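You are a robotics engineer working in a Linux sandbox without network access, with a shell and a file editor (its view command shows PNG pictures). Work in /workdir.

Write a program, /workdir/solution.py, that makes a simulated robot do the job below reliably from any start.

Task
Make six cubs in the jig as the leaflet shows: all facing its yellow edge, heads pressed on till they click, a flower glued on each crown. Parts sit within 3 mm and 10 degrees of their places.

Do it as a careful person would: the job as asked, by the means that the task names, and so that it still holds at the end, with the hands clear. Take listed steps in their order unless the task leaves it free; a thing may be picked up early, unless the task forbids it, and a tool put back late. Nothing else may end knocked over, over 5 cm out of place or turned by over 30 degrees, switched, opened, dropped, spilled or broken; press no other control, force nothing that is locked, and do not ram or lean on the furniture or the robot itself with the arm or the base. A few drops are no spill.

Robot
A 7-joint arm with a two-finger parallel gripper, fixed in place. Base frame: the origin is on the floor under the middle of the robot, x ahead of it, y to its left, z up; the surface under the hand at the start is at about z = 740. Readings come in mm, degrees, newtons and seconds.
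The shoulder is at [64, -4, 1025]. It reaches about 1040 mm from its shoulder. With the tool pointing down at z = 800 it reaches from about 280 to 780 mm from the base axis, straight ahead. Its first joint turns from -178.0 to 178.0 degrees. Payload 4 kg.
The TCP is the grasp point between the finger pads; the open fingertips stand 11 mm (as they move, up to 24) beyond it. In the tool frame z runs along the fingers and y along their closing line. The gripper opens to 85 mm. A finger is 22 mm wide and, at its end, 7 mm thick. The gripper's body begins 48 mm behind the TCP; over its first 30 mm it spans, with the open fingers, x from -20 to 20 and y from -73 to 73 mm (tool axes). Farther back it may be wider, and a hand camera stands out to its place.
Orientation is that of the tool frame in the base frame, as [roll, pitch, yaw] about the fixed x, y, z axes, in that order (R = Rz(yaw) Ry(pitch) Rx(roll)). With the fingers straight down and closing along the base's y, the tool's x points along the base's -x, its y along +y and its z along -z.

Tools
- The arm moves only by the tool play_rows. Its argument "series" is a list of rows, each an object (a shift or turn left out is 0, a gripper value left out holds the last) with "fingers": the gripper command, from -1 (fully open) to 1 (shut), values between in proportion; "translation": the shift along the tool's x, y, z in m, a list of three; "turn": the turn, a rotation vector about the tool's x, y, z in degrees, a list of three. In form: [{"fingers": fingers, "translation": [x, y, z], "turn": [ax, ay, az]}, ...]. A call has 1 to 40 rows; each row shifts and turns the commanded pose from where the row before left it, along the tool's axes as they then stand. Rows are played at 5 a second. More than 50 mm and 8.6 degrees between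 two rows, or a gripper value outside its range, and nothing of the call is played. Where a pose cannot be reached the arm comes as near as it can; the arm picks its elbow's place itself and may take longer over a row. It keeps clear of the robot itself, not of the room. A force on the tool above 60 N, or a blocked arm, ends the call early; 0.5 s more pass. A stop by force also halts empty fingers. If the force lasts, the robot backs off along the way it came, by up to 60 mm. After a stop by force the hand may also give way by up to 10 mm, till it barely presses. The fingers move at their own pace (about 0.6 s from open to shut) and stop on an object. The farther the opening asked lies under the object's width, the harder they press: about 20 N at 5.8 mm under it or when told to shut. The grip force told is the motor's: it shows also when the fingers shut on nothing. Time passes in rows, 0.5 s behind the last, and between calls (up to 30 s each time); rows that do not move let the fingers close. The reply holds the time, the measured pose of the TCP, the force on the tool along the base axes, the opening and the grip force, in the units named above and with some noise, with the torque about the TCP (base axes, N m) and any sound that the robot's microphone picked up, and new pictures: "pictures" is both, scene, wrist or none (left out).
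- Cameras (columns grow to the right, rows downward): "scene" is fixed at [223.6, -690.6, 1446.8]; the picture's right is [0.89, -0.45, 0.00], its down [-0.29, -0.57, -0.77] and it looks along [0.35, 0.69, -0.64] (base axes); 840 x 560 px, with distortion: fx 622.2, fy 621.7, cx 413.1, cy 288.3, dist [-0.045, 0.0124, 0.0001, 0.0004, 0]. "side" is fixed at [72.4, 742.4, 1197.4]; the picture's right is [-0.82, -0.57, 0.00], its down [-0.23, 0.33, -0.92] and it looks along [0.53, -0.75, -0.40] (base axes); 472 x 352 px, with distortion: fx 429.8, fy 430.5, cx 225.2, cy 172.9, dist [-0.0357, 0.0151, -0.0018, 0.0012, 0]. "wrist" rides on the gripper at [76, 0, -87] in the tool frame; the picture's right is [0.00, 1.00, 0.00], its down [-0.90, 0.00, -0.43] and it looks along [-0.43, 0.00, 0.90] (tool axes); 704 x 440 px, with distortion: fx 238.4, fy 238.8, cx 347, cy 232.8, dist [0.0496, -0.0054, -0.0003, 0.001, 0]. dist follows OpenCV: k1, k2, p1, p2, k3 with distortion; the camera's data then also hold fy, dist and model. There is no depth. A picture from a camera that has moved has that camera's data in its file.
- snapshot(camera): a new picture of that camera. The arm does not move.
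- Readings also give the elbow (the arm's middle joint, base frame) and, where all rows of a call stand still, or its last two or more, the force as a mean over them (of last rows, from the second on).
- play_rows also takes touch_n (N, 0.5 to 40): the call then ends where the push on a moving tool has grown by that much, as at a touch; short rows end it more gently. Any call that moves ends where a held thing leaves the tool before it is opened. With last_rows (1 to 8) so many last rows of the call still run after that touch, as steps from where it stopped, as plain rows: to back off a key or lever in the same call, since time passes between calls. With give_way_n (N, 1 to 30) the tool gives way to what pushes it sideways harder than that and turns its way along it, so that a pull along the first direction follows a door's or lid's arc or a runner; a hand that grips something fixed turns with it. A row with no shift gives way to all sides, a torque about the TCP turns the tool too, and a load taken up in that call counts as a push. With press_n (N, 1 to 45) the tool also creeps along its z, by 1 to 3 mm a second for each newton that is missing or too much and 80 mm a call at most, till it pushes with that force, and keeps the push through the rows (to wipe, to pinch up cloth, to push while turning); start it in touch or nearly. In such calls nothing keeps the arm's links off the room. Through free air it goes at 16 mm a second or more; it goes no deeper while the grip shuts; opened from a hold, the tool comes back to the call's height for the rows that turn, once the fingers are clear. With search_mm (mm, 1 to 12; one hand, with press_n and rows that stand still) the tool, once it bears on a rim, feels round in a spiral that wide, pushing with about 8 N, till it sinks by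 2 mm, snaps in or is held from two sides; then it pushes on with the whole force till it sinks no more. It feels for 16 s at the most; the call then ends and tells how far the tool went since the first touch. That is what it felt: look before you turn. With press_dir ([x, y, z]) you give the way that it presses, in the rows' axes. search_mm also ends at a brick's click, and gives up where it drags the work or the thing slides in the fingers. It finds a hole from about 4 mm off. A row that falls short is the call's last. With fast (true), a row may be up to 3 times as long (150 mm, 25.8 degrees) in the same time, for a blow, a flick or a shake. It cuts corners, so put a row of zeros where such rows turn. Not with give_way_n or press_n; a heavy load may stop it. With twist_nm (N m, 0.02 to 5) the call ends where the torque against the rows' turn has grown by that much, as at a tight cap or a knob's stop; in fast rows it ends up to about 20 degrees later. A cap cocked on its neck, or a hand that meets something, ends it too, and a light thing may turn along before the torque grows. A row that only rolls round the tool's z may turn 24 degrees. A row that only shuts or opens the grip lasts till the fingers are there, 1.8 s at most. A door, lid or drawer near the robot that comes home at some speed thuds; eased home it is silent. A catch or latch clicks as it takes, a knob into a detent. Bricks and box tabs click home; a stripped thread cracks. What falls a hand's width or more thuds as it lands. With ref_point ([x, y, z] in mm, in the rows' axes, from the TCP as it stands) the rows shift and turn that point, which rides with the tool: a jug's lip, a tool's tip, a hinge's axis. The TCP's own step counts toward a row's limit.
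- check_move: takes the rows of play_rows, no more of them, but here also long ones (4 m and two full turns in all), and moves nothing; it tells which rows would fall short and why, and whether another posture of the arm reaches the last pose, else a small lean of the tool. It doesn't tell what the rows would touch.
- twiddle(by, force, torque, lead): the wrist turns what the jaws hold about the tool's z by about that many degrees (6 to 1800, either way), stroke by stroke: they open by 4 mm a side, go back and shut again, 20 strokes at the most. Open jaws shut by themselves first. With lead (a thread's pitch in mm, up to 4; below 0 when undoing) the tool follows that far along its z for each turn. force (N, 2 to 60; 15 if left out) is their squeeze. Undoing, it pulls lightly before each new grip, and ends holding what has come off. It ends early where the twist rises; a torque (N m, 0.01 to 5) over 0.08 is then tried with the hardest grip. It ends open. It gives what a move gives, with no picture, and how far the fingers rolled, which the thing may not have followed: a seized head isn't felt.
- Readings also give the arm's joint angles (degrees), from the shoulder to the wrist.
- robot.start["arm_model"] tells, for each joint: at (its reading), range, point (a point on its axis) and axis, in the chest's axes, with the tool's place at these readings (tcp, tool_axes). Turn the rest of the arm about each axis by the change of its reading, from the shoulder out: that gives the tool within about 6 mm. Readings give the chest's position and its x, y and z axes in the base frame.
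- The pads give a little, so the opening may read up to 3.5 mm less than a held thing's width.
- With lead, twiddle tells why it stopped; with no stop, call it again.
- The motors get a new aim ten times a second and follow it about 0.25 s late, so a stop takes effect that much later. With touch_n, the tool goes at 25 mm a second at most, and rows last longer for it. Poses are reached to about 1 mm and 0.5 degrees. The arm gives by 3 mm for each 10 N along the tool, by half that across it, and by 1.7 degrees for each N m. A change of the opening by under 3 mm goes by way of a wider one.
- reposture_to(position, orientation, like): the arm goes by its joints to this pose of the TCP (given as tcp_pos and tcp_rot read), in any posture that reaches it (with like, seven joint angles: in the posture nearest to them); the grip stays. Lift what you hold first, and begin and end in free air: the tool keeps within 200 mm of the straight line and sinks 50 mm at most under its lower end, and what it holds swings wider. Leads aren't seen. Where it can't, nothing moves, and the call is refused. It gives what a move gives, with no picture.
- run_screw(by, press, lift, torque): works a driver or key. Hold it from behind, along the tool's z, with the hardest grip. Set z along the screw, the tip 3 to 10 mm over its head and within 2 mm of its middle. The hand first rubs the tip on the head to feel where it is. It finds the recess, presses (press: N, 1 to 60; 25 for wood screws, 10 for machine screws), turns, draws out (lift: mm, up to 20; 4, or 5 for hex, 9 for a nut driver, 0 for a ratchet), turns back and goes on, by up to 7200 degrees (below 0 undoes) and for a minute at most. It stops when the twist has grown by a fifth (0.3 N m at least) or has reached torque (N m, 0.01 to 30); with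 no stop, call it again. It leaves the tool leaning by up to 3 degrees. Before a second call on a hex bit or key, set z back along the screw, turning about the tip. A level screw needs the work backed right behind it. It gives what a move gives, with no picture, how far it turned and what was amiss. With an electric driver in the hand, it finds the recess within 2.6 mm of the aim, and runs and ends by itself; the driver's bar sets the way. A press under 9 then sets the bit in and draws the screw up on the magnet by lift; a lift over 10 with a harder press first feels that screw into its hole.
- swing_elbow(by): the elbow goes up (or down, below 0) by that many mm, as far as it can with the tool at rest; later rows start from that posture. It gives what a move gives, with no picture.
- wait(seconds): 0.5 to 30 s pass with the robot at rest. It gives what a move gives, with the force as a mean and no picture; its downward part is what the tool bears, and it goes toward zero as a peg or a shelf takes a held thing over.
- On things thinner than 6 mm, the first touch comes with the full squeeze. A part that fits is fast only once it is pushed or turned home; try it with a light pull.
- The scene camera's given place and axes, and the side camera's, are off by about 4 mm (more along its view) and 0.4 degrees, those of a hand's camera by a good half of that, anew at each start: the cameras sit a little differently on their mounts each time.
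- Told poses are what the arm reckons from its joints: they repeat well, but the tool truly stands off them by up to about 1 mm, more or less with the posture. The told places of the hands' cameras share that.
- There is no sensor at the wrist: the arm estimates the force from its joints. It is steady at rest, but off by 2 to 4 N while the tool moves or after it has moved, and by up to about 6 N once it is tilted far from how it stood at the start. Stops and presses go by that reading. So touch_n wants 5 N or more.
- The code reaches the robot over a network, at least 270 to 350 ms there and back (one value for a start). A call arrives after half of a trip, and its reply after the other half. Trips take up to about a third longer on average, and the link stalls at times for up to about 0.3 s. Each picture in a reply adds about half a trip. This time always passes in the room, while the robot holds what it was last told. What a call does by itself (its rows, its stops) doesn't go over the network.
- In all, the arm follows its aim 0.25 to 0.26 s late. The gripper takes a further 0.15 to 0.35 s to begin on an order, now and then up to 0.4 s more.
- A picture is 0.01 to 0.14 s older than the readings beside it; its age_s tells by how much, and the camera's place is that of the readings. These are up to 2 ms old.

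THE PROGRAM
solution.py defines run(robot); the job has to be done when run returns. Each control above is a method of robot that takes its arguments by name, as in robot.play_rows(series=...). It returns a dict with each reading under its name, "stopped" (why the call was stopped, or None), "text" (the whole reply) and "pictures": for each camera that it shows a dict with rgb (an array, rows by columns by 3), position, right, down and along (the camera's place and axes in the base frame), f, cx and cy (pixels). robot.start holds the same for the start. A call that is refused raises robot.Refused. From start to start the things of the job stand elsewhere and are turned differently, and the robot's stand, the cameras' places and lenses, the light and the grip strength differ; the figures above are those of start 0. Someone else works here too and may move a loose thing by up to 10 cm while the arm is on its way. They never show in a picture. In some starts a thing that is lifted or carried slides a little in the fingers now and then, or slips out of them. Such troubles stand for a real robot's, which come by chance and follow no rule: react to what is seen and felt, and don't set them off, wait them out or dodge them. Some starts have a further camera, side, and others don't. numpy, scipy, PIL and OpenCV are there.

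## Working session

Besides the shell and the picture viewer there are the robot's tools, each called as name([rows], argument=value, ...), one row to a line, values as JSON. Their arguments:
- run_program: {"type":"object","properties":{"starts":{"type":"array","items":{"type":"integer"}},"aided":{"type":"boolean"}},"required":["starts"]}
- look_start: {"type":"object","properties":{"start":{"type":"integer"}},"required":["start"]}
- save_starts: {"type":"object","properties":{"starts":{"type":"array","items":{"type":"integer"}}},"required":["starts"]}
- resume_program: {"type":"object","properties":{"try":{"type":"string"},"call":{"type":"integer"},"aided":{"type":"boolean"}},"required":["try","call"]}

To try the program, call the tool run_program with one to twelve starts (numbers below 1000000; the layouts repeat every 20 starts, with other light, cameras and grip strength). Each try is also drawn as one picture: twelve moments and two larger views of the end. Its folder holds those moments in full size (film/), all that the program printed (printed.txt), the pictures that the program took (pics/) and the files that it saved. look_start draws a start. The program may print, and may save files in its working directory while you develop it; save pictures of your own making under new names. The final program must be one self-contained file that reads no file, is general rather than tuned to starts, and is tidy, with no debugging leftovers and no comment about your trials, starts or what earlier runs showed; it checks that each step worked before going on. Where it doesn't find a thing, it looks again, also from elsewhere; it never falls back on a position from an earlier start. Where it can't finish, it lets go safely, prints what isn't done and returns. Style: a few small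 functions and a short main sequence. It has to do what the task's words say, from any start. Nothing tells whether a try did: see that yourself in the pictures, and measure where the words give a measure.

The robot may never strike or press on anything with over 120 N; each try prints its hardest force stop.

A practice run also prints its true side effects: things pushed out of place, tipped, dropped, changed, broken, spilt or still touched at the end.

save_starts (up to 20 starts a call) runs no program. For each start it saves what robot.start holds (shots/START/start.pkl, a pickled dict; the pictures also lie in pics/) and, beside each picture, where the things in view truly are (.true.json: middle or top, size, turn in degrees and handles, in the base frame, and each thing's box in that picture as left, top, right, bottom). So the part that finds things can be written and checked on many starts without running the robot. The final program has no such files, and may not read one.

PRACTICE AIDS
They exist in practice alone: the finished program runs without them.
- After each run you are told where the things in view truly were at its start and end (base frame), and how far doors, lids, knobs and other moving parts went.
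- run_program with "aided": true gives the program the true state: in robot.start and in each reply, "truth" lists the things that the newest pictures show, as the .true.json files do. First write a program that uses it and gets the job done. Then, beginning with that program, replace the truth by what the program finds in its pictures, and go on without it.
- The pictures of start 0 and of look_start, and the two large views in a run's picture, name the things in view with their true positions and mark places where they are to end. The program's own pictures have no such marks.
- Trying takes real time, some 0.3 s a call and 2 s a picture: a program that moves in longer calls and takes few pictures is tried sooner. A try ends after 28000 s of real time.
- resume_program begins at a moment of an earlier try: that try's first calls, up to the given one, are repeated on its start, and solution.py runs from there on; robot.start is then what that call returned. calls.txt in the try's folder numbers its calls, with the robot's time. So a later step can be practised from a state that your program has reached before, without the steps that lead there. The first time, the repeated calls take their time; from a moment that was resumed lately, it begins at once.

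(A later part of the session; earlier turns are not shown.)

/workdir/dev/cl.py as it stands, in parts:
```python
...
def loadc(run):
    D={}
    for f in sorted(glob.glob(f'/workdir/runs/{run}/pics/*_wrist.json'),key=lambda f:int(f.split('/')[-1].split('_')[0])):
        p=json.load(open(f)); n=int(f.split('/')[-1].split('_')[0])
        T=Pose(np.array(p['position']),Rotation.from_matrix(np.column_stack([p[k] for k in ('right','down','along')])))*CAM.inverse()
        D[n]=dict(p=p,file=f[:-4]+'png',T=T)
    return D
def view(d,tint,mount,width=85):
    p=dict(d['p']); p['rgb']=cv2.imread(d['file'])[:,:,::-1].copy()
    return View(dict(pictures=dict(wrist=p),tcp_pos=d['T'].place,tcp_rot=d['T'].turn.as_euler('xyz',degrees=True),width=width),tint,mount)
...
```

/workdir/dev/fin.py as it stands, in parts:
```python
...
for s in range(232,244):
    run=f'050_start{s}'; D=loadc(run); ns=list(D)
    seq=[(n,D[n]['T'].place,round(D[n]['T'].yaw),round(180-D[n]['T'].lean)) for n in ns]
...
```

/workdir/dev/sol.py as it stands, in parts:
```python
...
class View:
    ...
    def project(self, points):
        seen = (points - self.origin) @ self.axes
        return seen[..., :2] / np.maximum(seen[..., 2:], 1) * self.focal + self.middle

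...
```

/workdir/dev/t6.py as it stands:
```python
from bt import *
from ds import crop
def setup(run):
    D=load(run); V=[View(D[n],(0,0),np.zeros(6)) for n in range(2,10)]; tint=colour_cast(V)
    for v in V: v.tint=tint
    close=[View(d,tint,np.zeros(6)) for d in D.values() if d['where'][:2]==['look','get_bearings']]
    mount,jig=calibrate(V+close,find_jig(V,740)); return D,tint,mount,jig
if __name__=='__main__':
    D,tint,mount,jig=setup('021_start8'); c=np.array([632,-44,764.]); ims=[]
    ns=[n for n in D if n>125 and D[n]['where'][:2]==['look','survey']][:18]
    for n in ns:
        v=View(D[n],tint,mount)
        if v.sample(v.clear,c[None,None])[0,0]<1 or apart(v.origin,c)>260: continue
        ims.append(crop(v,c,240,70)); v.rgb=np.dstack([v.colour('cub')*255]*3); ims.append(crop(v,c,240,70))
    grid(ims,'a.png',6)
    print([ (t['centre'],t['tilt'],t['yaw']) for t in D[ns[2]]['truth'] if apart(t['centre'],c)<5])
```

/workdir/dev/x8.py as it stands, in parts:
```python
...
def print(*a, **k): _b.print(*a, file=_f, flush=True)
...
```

View /workdir/dev/a.png

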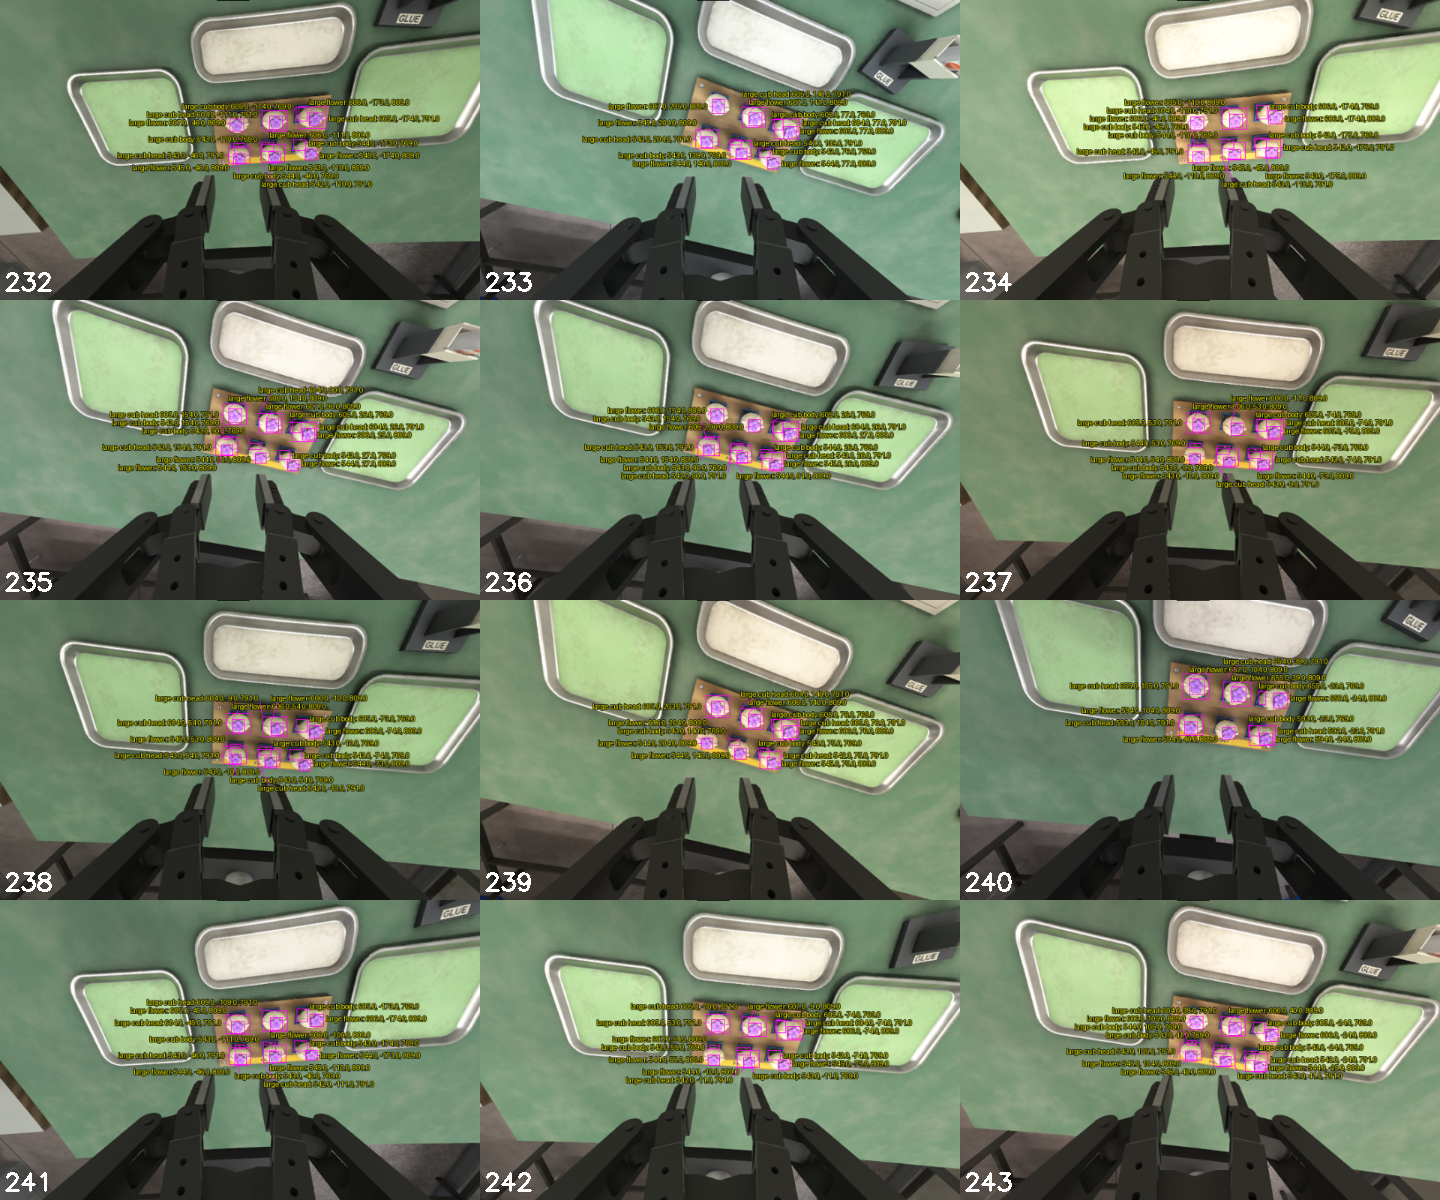

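```bash
cd /workdir/dev; cat > fin2.py <<'E'
from cl import *
ims=[]
jy={232:-110,233:140,234:-110,235:90,236:90,237:-10,238:-10,239:140,240:40,241:-110,242:-10,243:40}
for s in range(232,244):
    D=loadc(f'050_start{s}'); c=np.array([625 if s==240 else 575,jy[s],790.]); best=None
    last=[n for n,d in D.items() if abs(d['T'].place[2]-1000)<4][-10:]
    cand=[(np.linalg.norm(np.array(d['p']['position'])-[c[0]-170,c[1],1000]),n) for n,d in D.items() if n>=last[0] and abs(d['T'].yaw)<35]
    n=min(cand)[1]; v=view(D[n],(0,0),np.zeros(6)); u=v.project(c); k=470/(230*v.focal[0]/np.linalg.norm(c-v.origin))
    im=cv2.warpAffine(v.rgb[:,:,::-1].astype(np.uint8),np.array([[k,0,240-k*u[0]],[0,k,130-k*u[1]]]),(480,260),flags=cv2.INTER_CUBIC)
    cv2.putText(im,str(s),(4,250),0,.8,(255,255,255),2); ims.append(im)
cv2.imwrite('a.png',np.vstack([np.hstack(ims[i:i+3]) for i in range(0,12,3)]))
ev={232:[141],233:[47,55],237:[258,535],242:[61,69,156,162,520]}; ims=[]
for s,ns in ev.items():
    D=loadc(f'050_start{s}'); L=list(D)
    for n in ns:
        im=cv2.resize(cv2.imread(D[n]['file'])[40:400,130:580],(300,240)); cv2.putText(im,f'{s}:{n}',(4,20),0,.7,(255,255,255),2); ims.append(im)
cv2.imwrite('b.png',np.vstack([np.hstack(ims[i:i+5]) for i in range(0,10,5)]))
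for s,a,b in ((232,120,160),(233,40,75),(237,255,300),(237,530,575),(242,58,95),(242,150,186),(242,505,570)):
    D=loadc(f'050_start{s}'); print(s,' '.join(f"{n}:{d['T'].place.round().astype(int).tolist()}/{round(180-d['T'].lean)}" for n,d in D.items() if a<=n<=b and abs(d['T'].place[2]-1000)>4))
E
python fin2.py
```

```text
232 122:[608, -172, 828]/0 126:[609, -174, 842]/0 127:[417, 113, 911]/10 129:[475, 130, 843]/0 134:[607, -108, 827]/0 139:[606, -108, 841]/0 140:[707, -393, 906]/15 141:[261, 278, 894]/10 154:[614, -304, 971]/10 155:[378, -42, 895]/10 157:[347, -39, 843]/0
233 41:[427, 142, 843]/0 47:[539, 81, 828]/0 55:[485, 69, 911]/10 70:[608, -47, 971]/10 71:[490, 63, 911]/10 73:[388, 114, 912]/10 74:[444, 118, 846]/10
237 256:[612, -223, 973]/10 257:[708, 123, 912]/10 258:[760, 127, 822]/8 283:[616, -224, 971]/10 284:[596, -11, 911]/10 286:[653, -12, 821]/0 295:[419, -77, 804]/0 296:[359, -66, 910]/10 300:[731, -256, 903]/27
237 530:[605, -13, 834]/0 533:[605, -13, 869]/0 534:[609, 99, 910]/10 535:[675, 106, 821]/10 555:[611, -221, 970]/10 556:[597, 107, 910]/10 558:[655, 123, 820]/0 567:[426, -13, 805]/0 568:[359, -11, 911]/10 571:[729, -256, 903]/27 575:[600, 50, 935]/27
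242 61:[540, -7, 828]/0 69:[485, -9, 911]/10 83:[604, -230, 971]/10 84:[490, -8, 911]/10 86:[426, 29, 911]/10 87:[486, 33, 843]/0 93:[544, -10, 827]/0
242 150:[420, 97, 844]/0 156:[604, 54, 843]/0 162:[548, 48, 911]/10 173:[604, -230, 971]/10 174:[403, 67, 911]/10 176:[463, 77, 843]/0 181:[607, 54, 827]/0 185:[607, 54, 841]/0
242 506:[606, -10, 854]/0 512:[608, -9, 829]/0 513:[608, -9, 834]/0 516:[608, -9, 869]/0 517:[588, -28, 911]/10 518:[643, -45, 848]/10 519:[644, -16, 848]/10 520:[654, -29, 821]/0 543:[604, -230, 971]/10 544:[421, 62, 911]/10 545:[480, 55, 834]/10 546:[475, 84, 835]/10 548:[480, 71, 819]/0 557:[417, -70, 773]/69 560:[360, -9, 912]/10 561:[418, -16, 834]/10 562:[417, 13, 835]/10 563:[421, 45, 810]/44 570:[359, -1, 911]/10
```

View /workdir/dev/a.png

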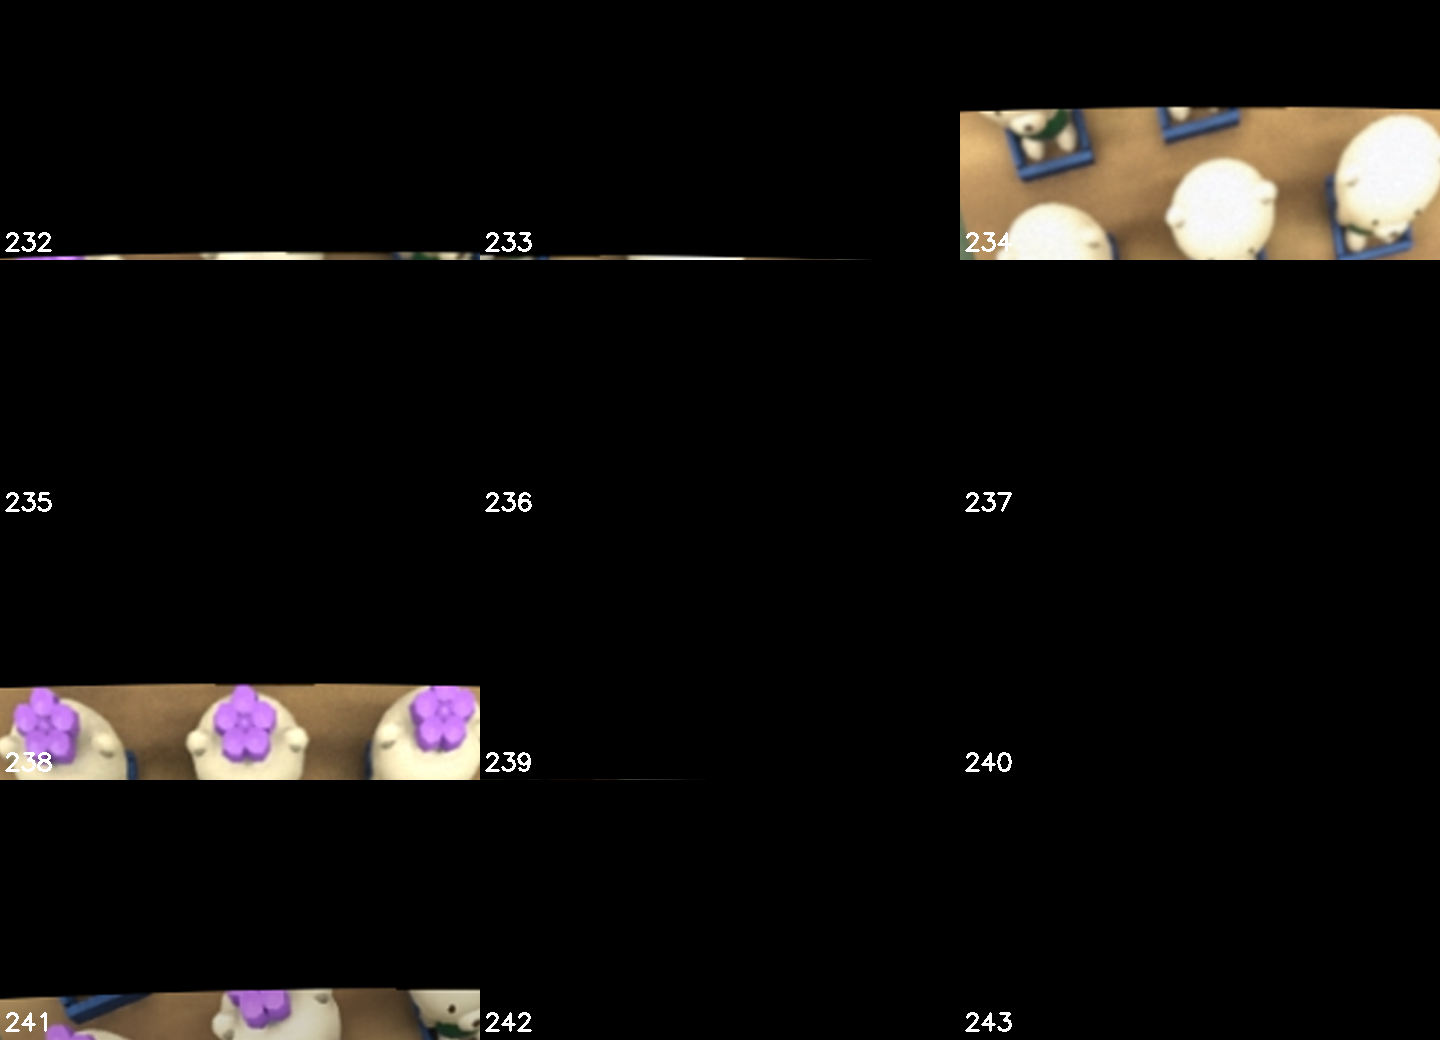

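View /workdir/dev/b.png

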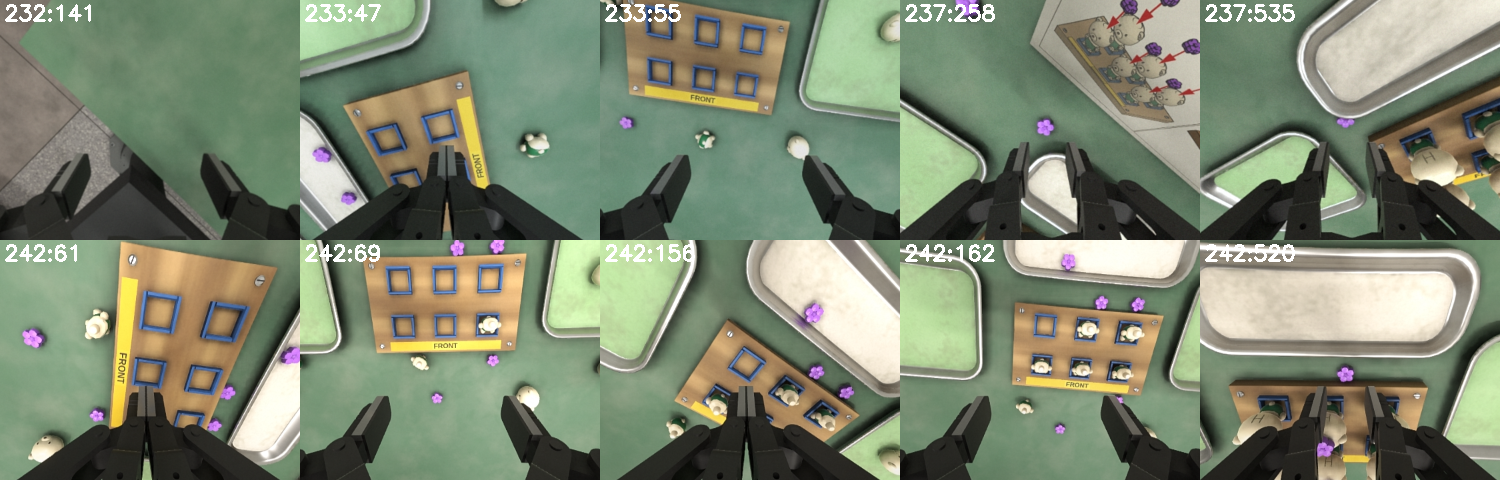

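```bash
cd /workdir/dev; cat > fin3.py <<'E'
from cl import *
ims=[]
jy={232:-110,233:140,234:-110,235:90,236:90,237:-10,238:-10,239:140,240:40,241:-110,242:-10,243:40}
for s in range(232,244):
    D=loadc(f'050_start{s}'); c=np.array([625 if s==240 else 575,jy[s],790.])
    last=[n for n,d in D.items() if abs(d['T'].place[2]-1000)<4 and d['T'].place[0]<440][-4:]
    n=min((abs(D[n]['T'].place[1]-c[1]),n) for n in last)[1]; v=view(D[n],(0,0),np.zeros(6)); u=v.project(c); k=470/(300*v.focal[0]/np.linalg.norm(c-v.origin))
    im=cv2.warpAffine(v.rgb[:,:,::-1].astype(np.uint8),np.array([[k,0,240-k*u[0]],[0,k,130-k*u[1]]]),(480,280),flags=cv2.INTER_CUBIC)
    cv2.putText(im,str(s),(4,270),0,.8,(255,255,255),2); ims.append(im)
cv2.imwrite('a.png',np.vstack([np.hstack(ims[i:i+3]) for i in range(0,12,3)]))
E
python fin3.py; python - <<'E'
from cl import *
for s,n in ((237,258),(237,535),(242,520)):
    D=loadc(f'050_start{s}'); L=list(D); print(s,n,L[L.index(n)+1])
E
cmp /workdir/dev/sol.py /workdir/solution.py && cmp /workdir/solution.py /workdir/runs/050_start243/solution.py && echo final-is-tested; grep -nE "open\(|pickle|imwrite|truth" /workdir/solution.py
```

```text
237 258 272
237 535 547
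242 520 533
final-is-tested
```

View /workdir/dev/a.png

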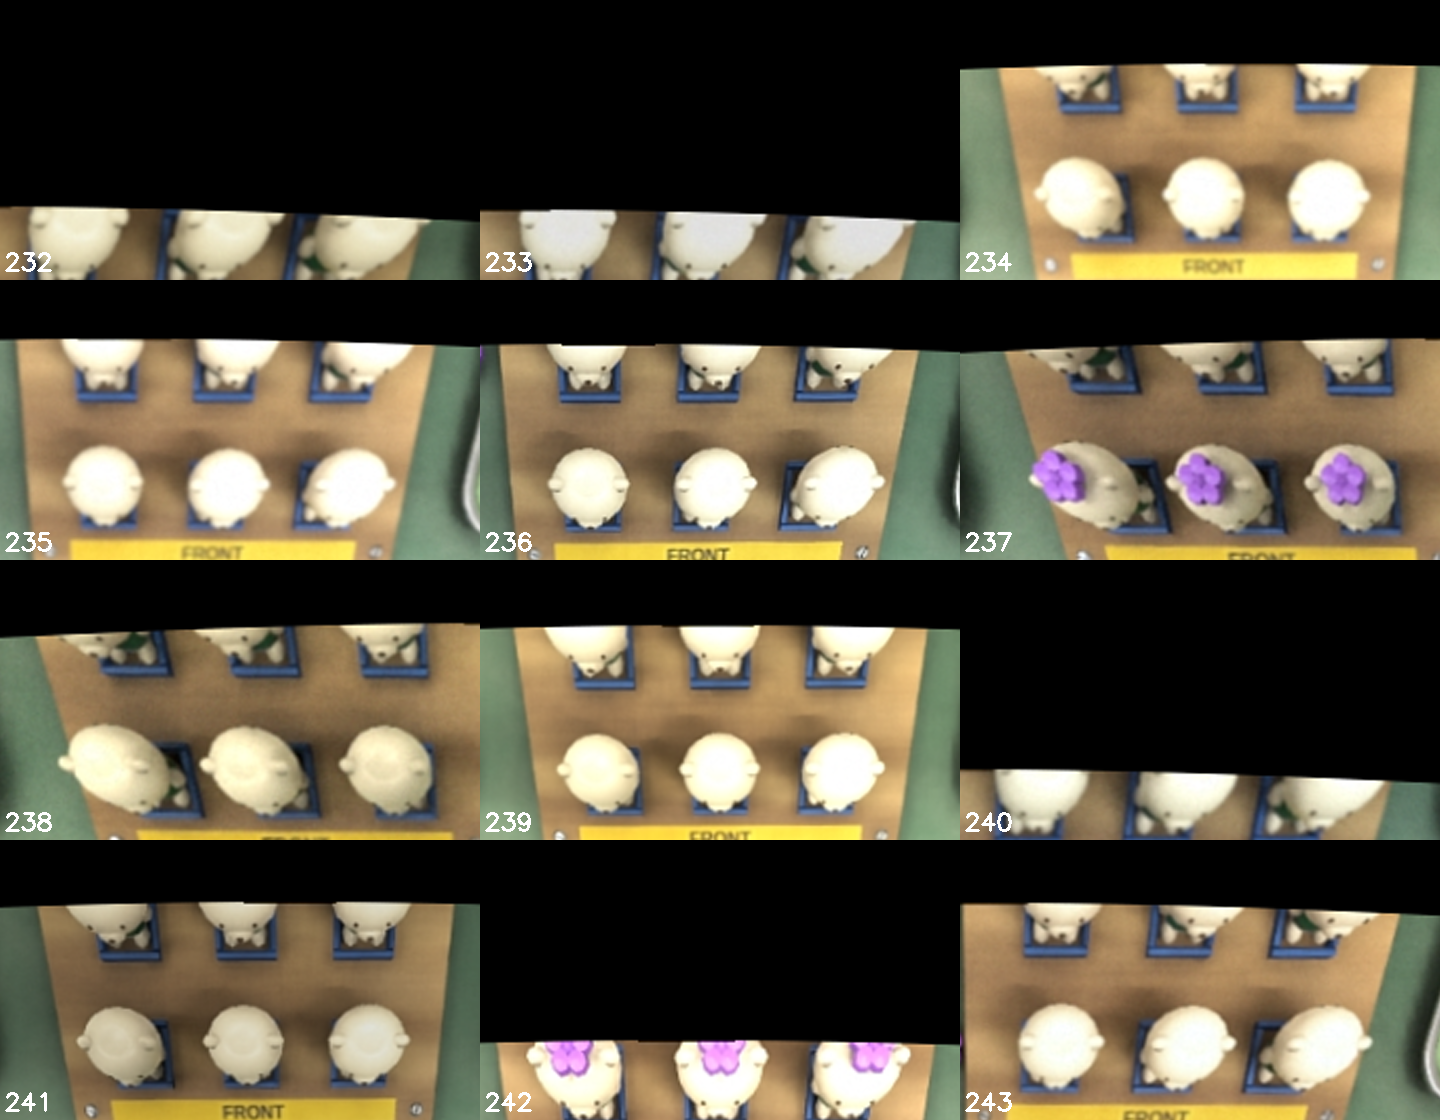

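```bash
cd /workdir/dev; cat > fin4.py <<'E'
from cl import *
ims=[]
jy={232:-110,233:140,240:40,242:-10}
for s in jy:
    D=loadc(f'050_start{s}'); c=np.array([625 if s==240 else 575,jy[s],790.])
    ns=[n for n,d in D.items() if abs(d['T'].place[2]-1000)<4 and d['T'].place[0]<440 and n>(500 if s==242 else 255)]
    ex=[n for n,d in D.items() if n>ns[0] and abs(d['T'].place[2]-911)<3]
    def sc(n):
        p=D[n]['p']; d=c+[31,0,0]-np.array(p['position']); z=d@p['along']; r=abs(d@p['down']/z),abs(d@p['right']/z)
        return 9999 if r[0]>0.7 or r[1]>0.9 or z<0 else np.array(p['position'])[0]+abs(d[1])*0.5
    n=min(ns+ex+[m for m in D if m>ns[0] and abs(D[m]['T'].place[2]-1000)<4],key=sc); v=view(D[n],(0,0),np.zeros(6)); u=v.project(c); k=700/(330*v.focal[0]/np.linalg.norm(c-v.origin))
    im=cv2.warpAffine(v.rgb[:,:,::-1].astype(np.uint8),np.array([[k,0,350-k*u[0]],[0,k,200-k*u[1]]]),(700,400),flags=cv2.INTER_CUBIC)
    cv2.putText(im,f'{s}:{n}',(4,390),0,.8,(255,255,255),2); ims.append(im)
cv2.imwrite('a.png',np.vstack([np.hstack(ims[i:i+2]) for i in range(0,4,2)]))
E
python fin4.py; python - <<'E'
import cv2,numpy as np,glob
ims=[cv2.imread(sorted(glob.glob(f'/workdir/runs/050_start{s}/film/*.png'))[-1]) for s in (232,233,240,242)]
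print(ims[0].shape)
E
```

```text
(400, 640, 3)
```

View /workdir/dev/a.png

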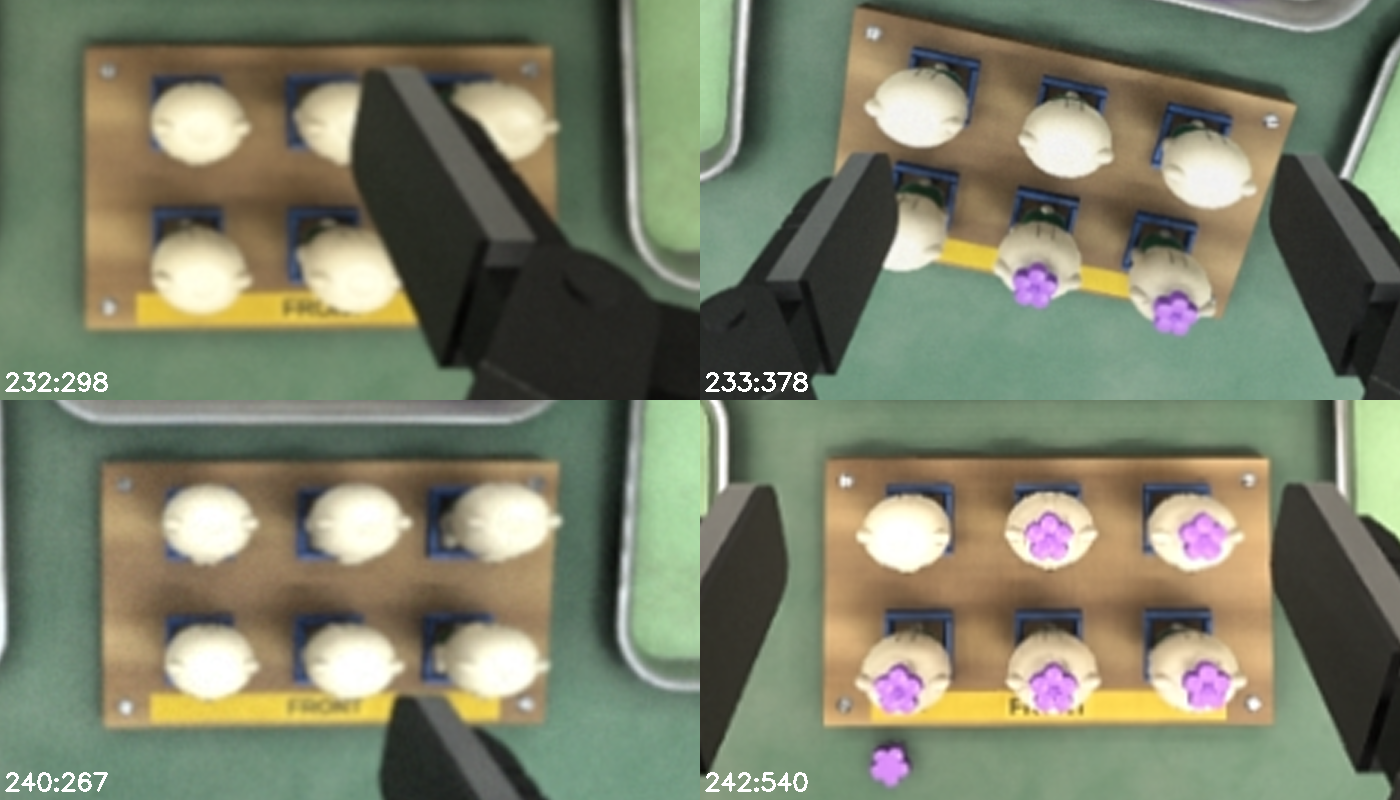

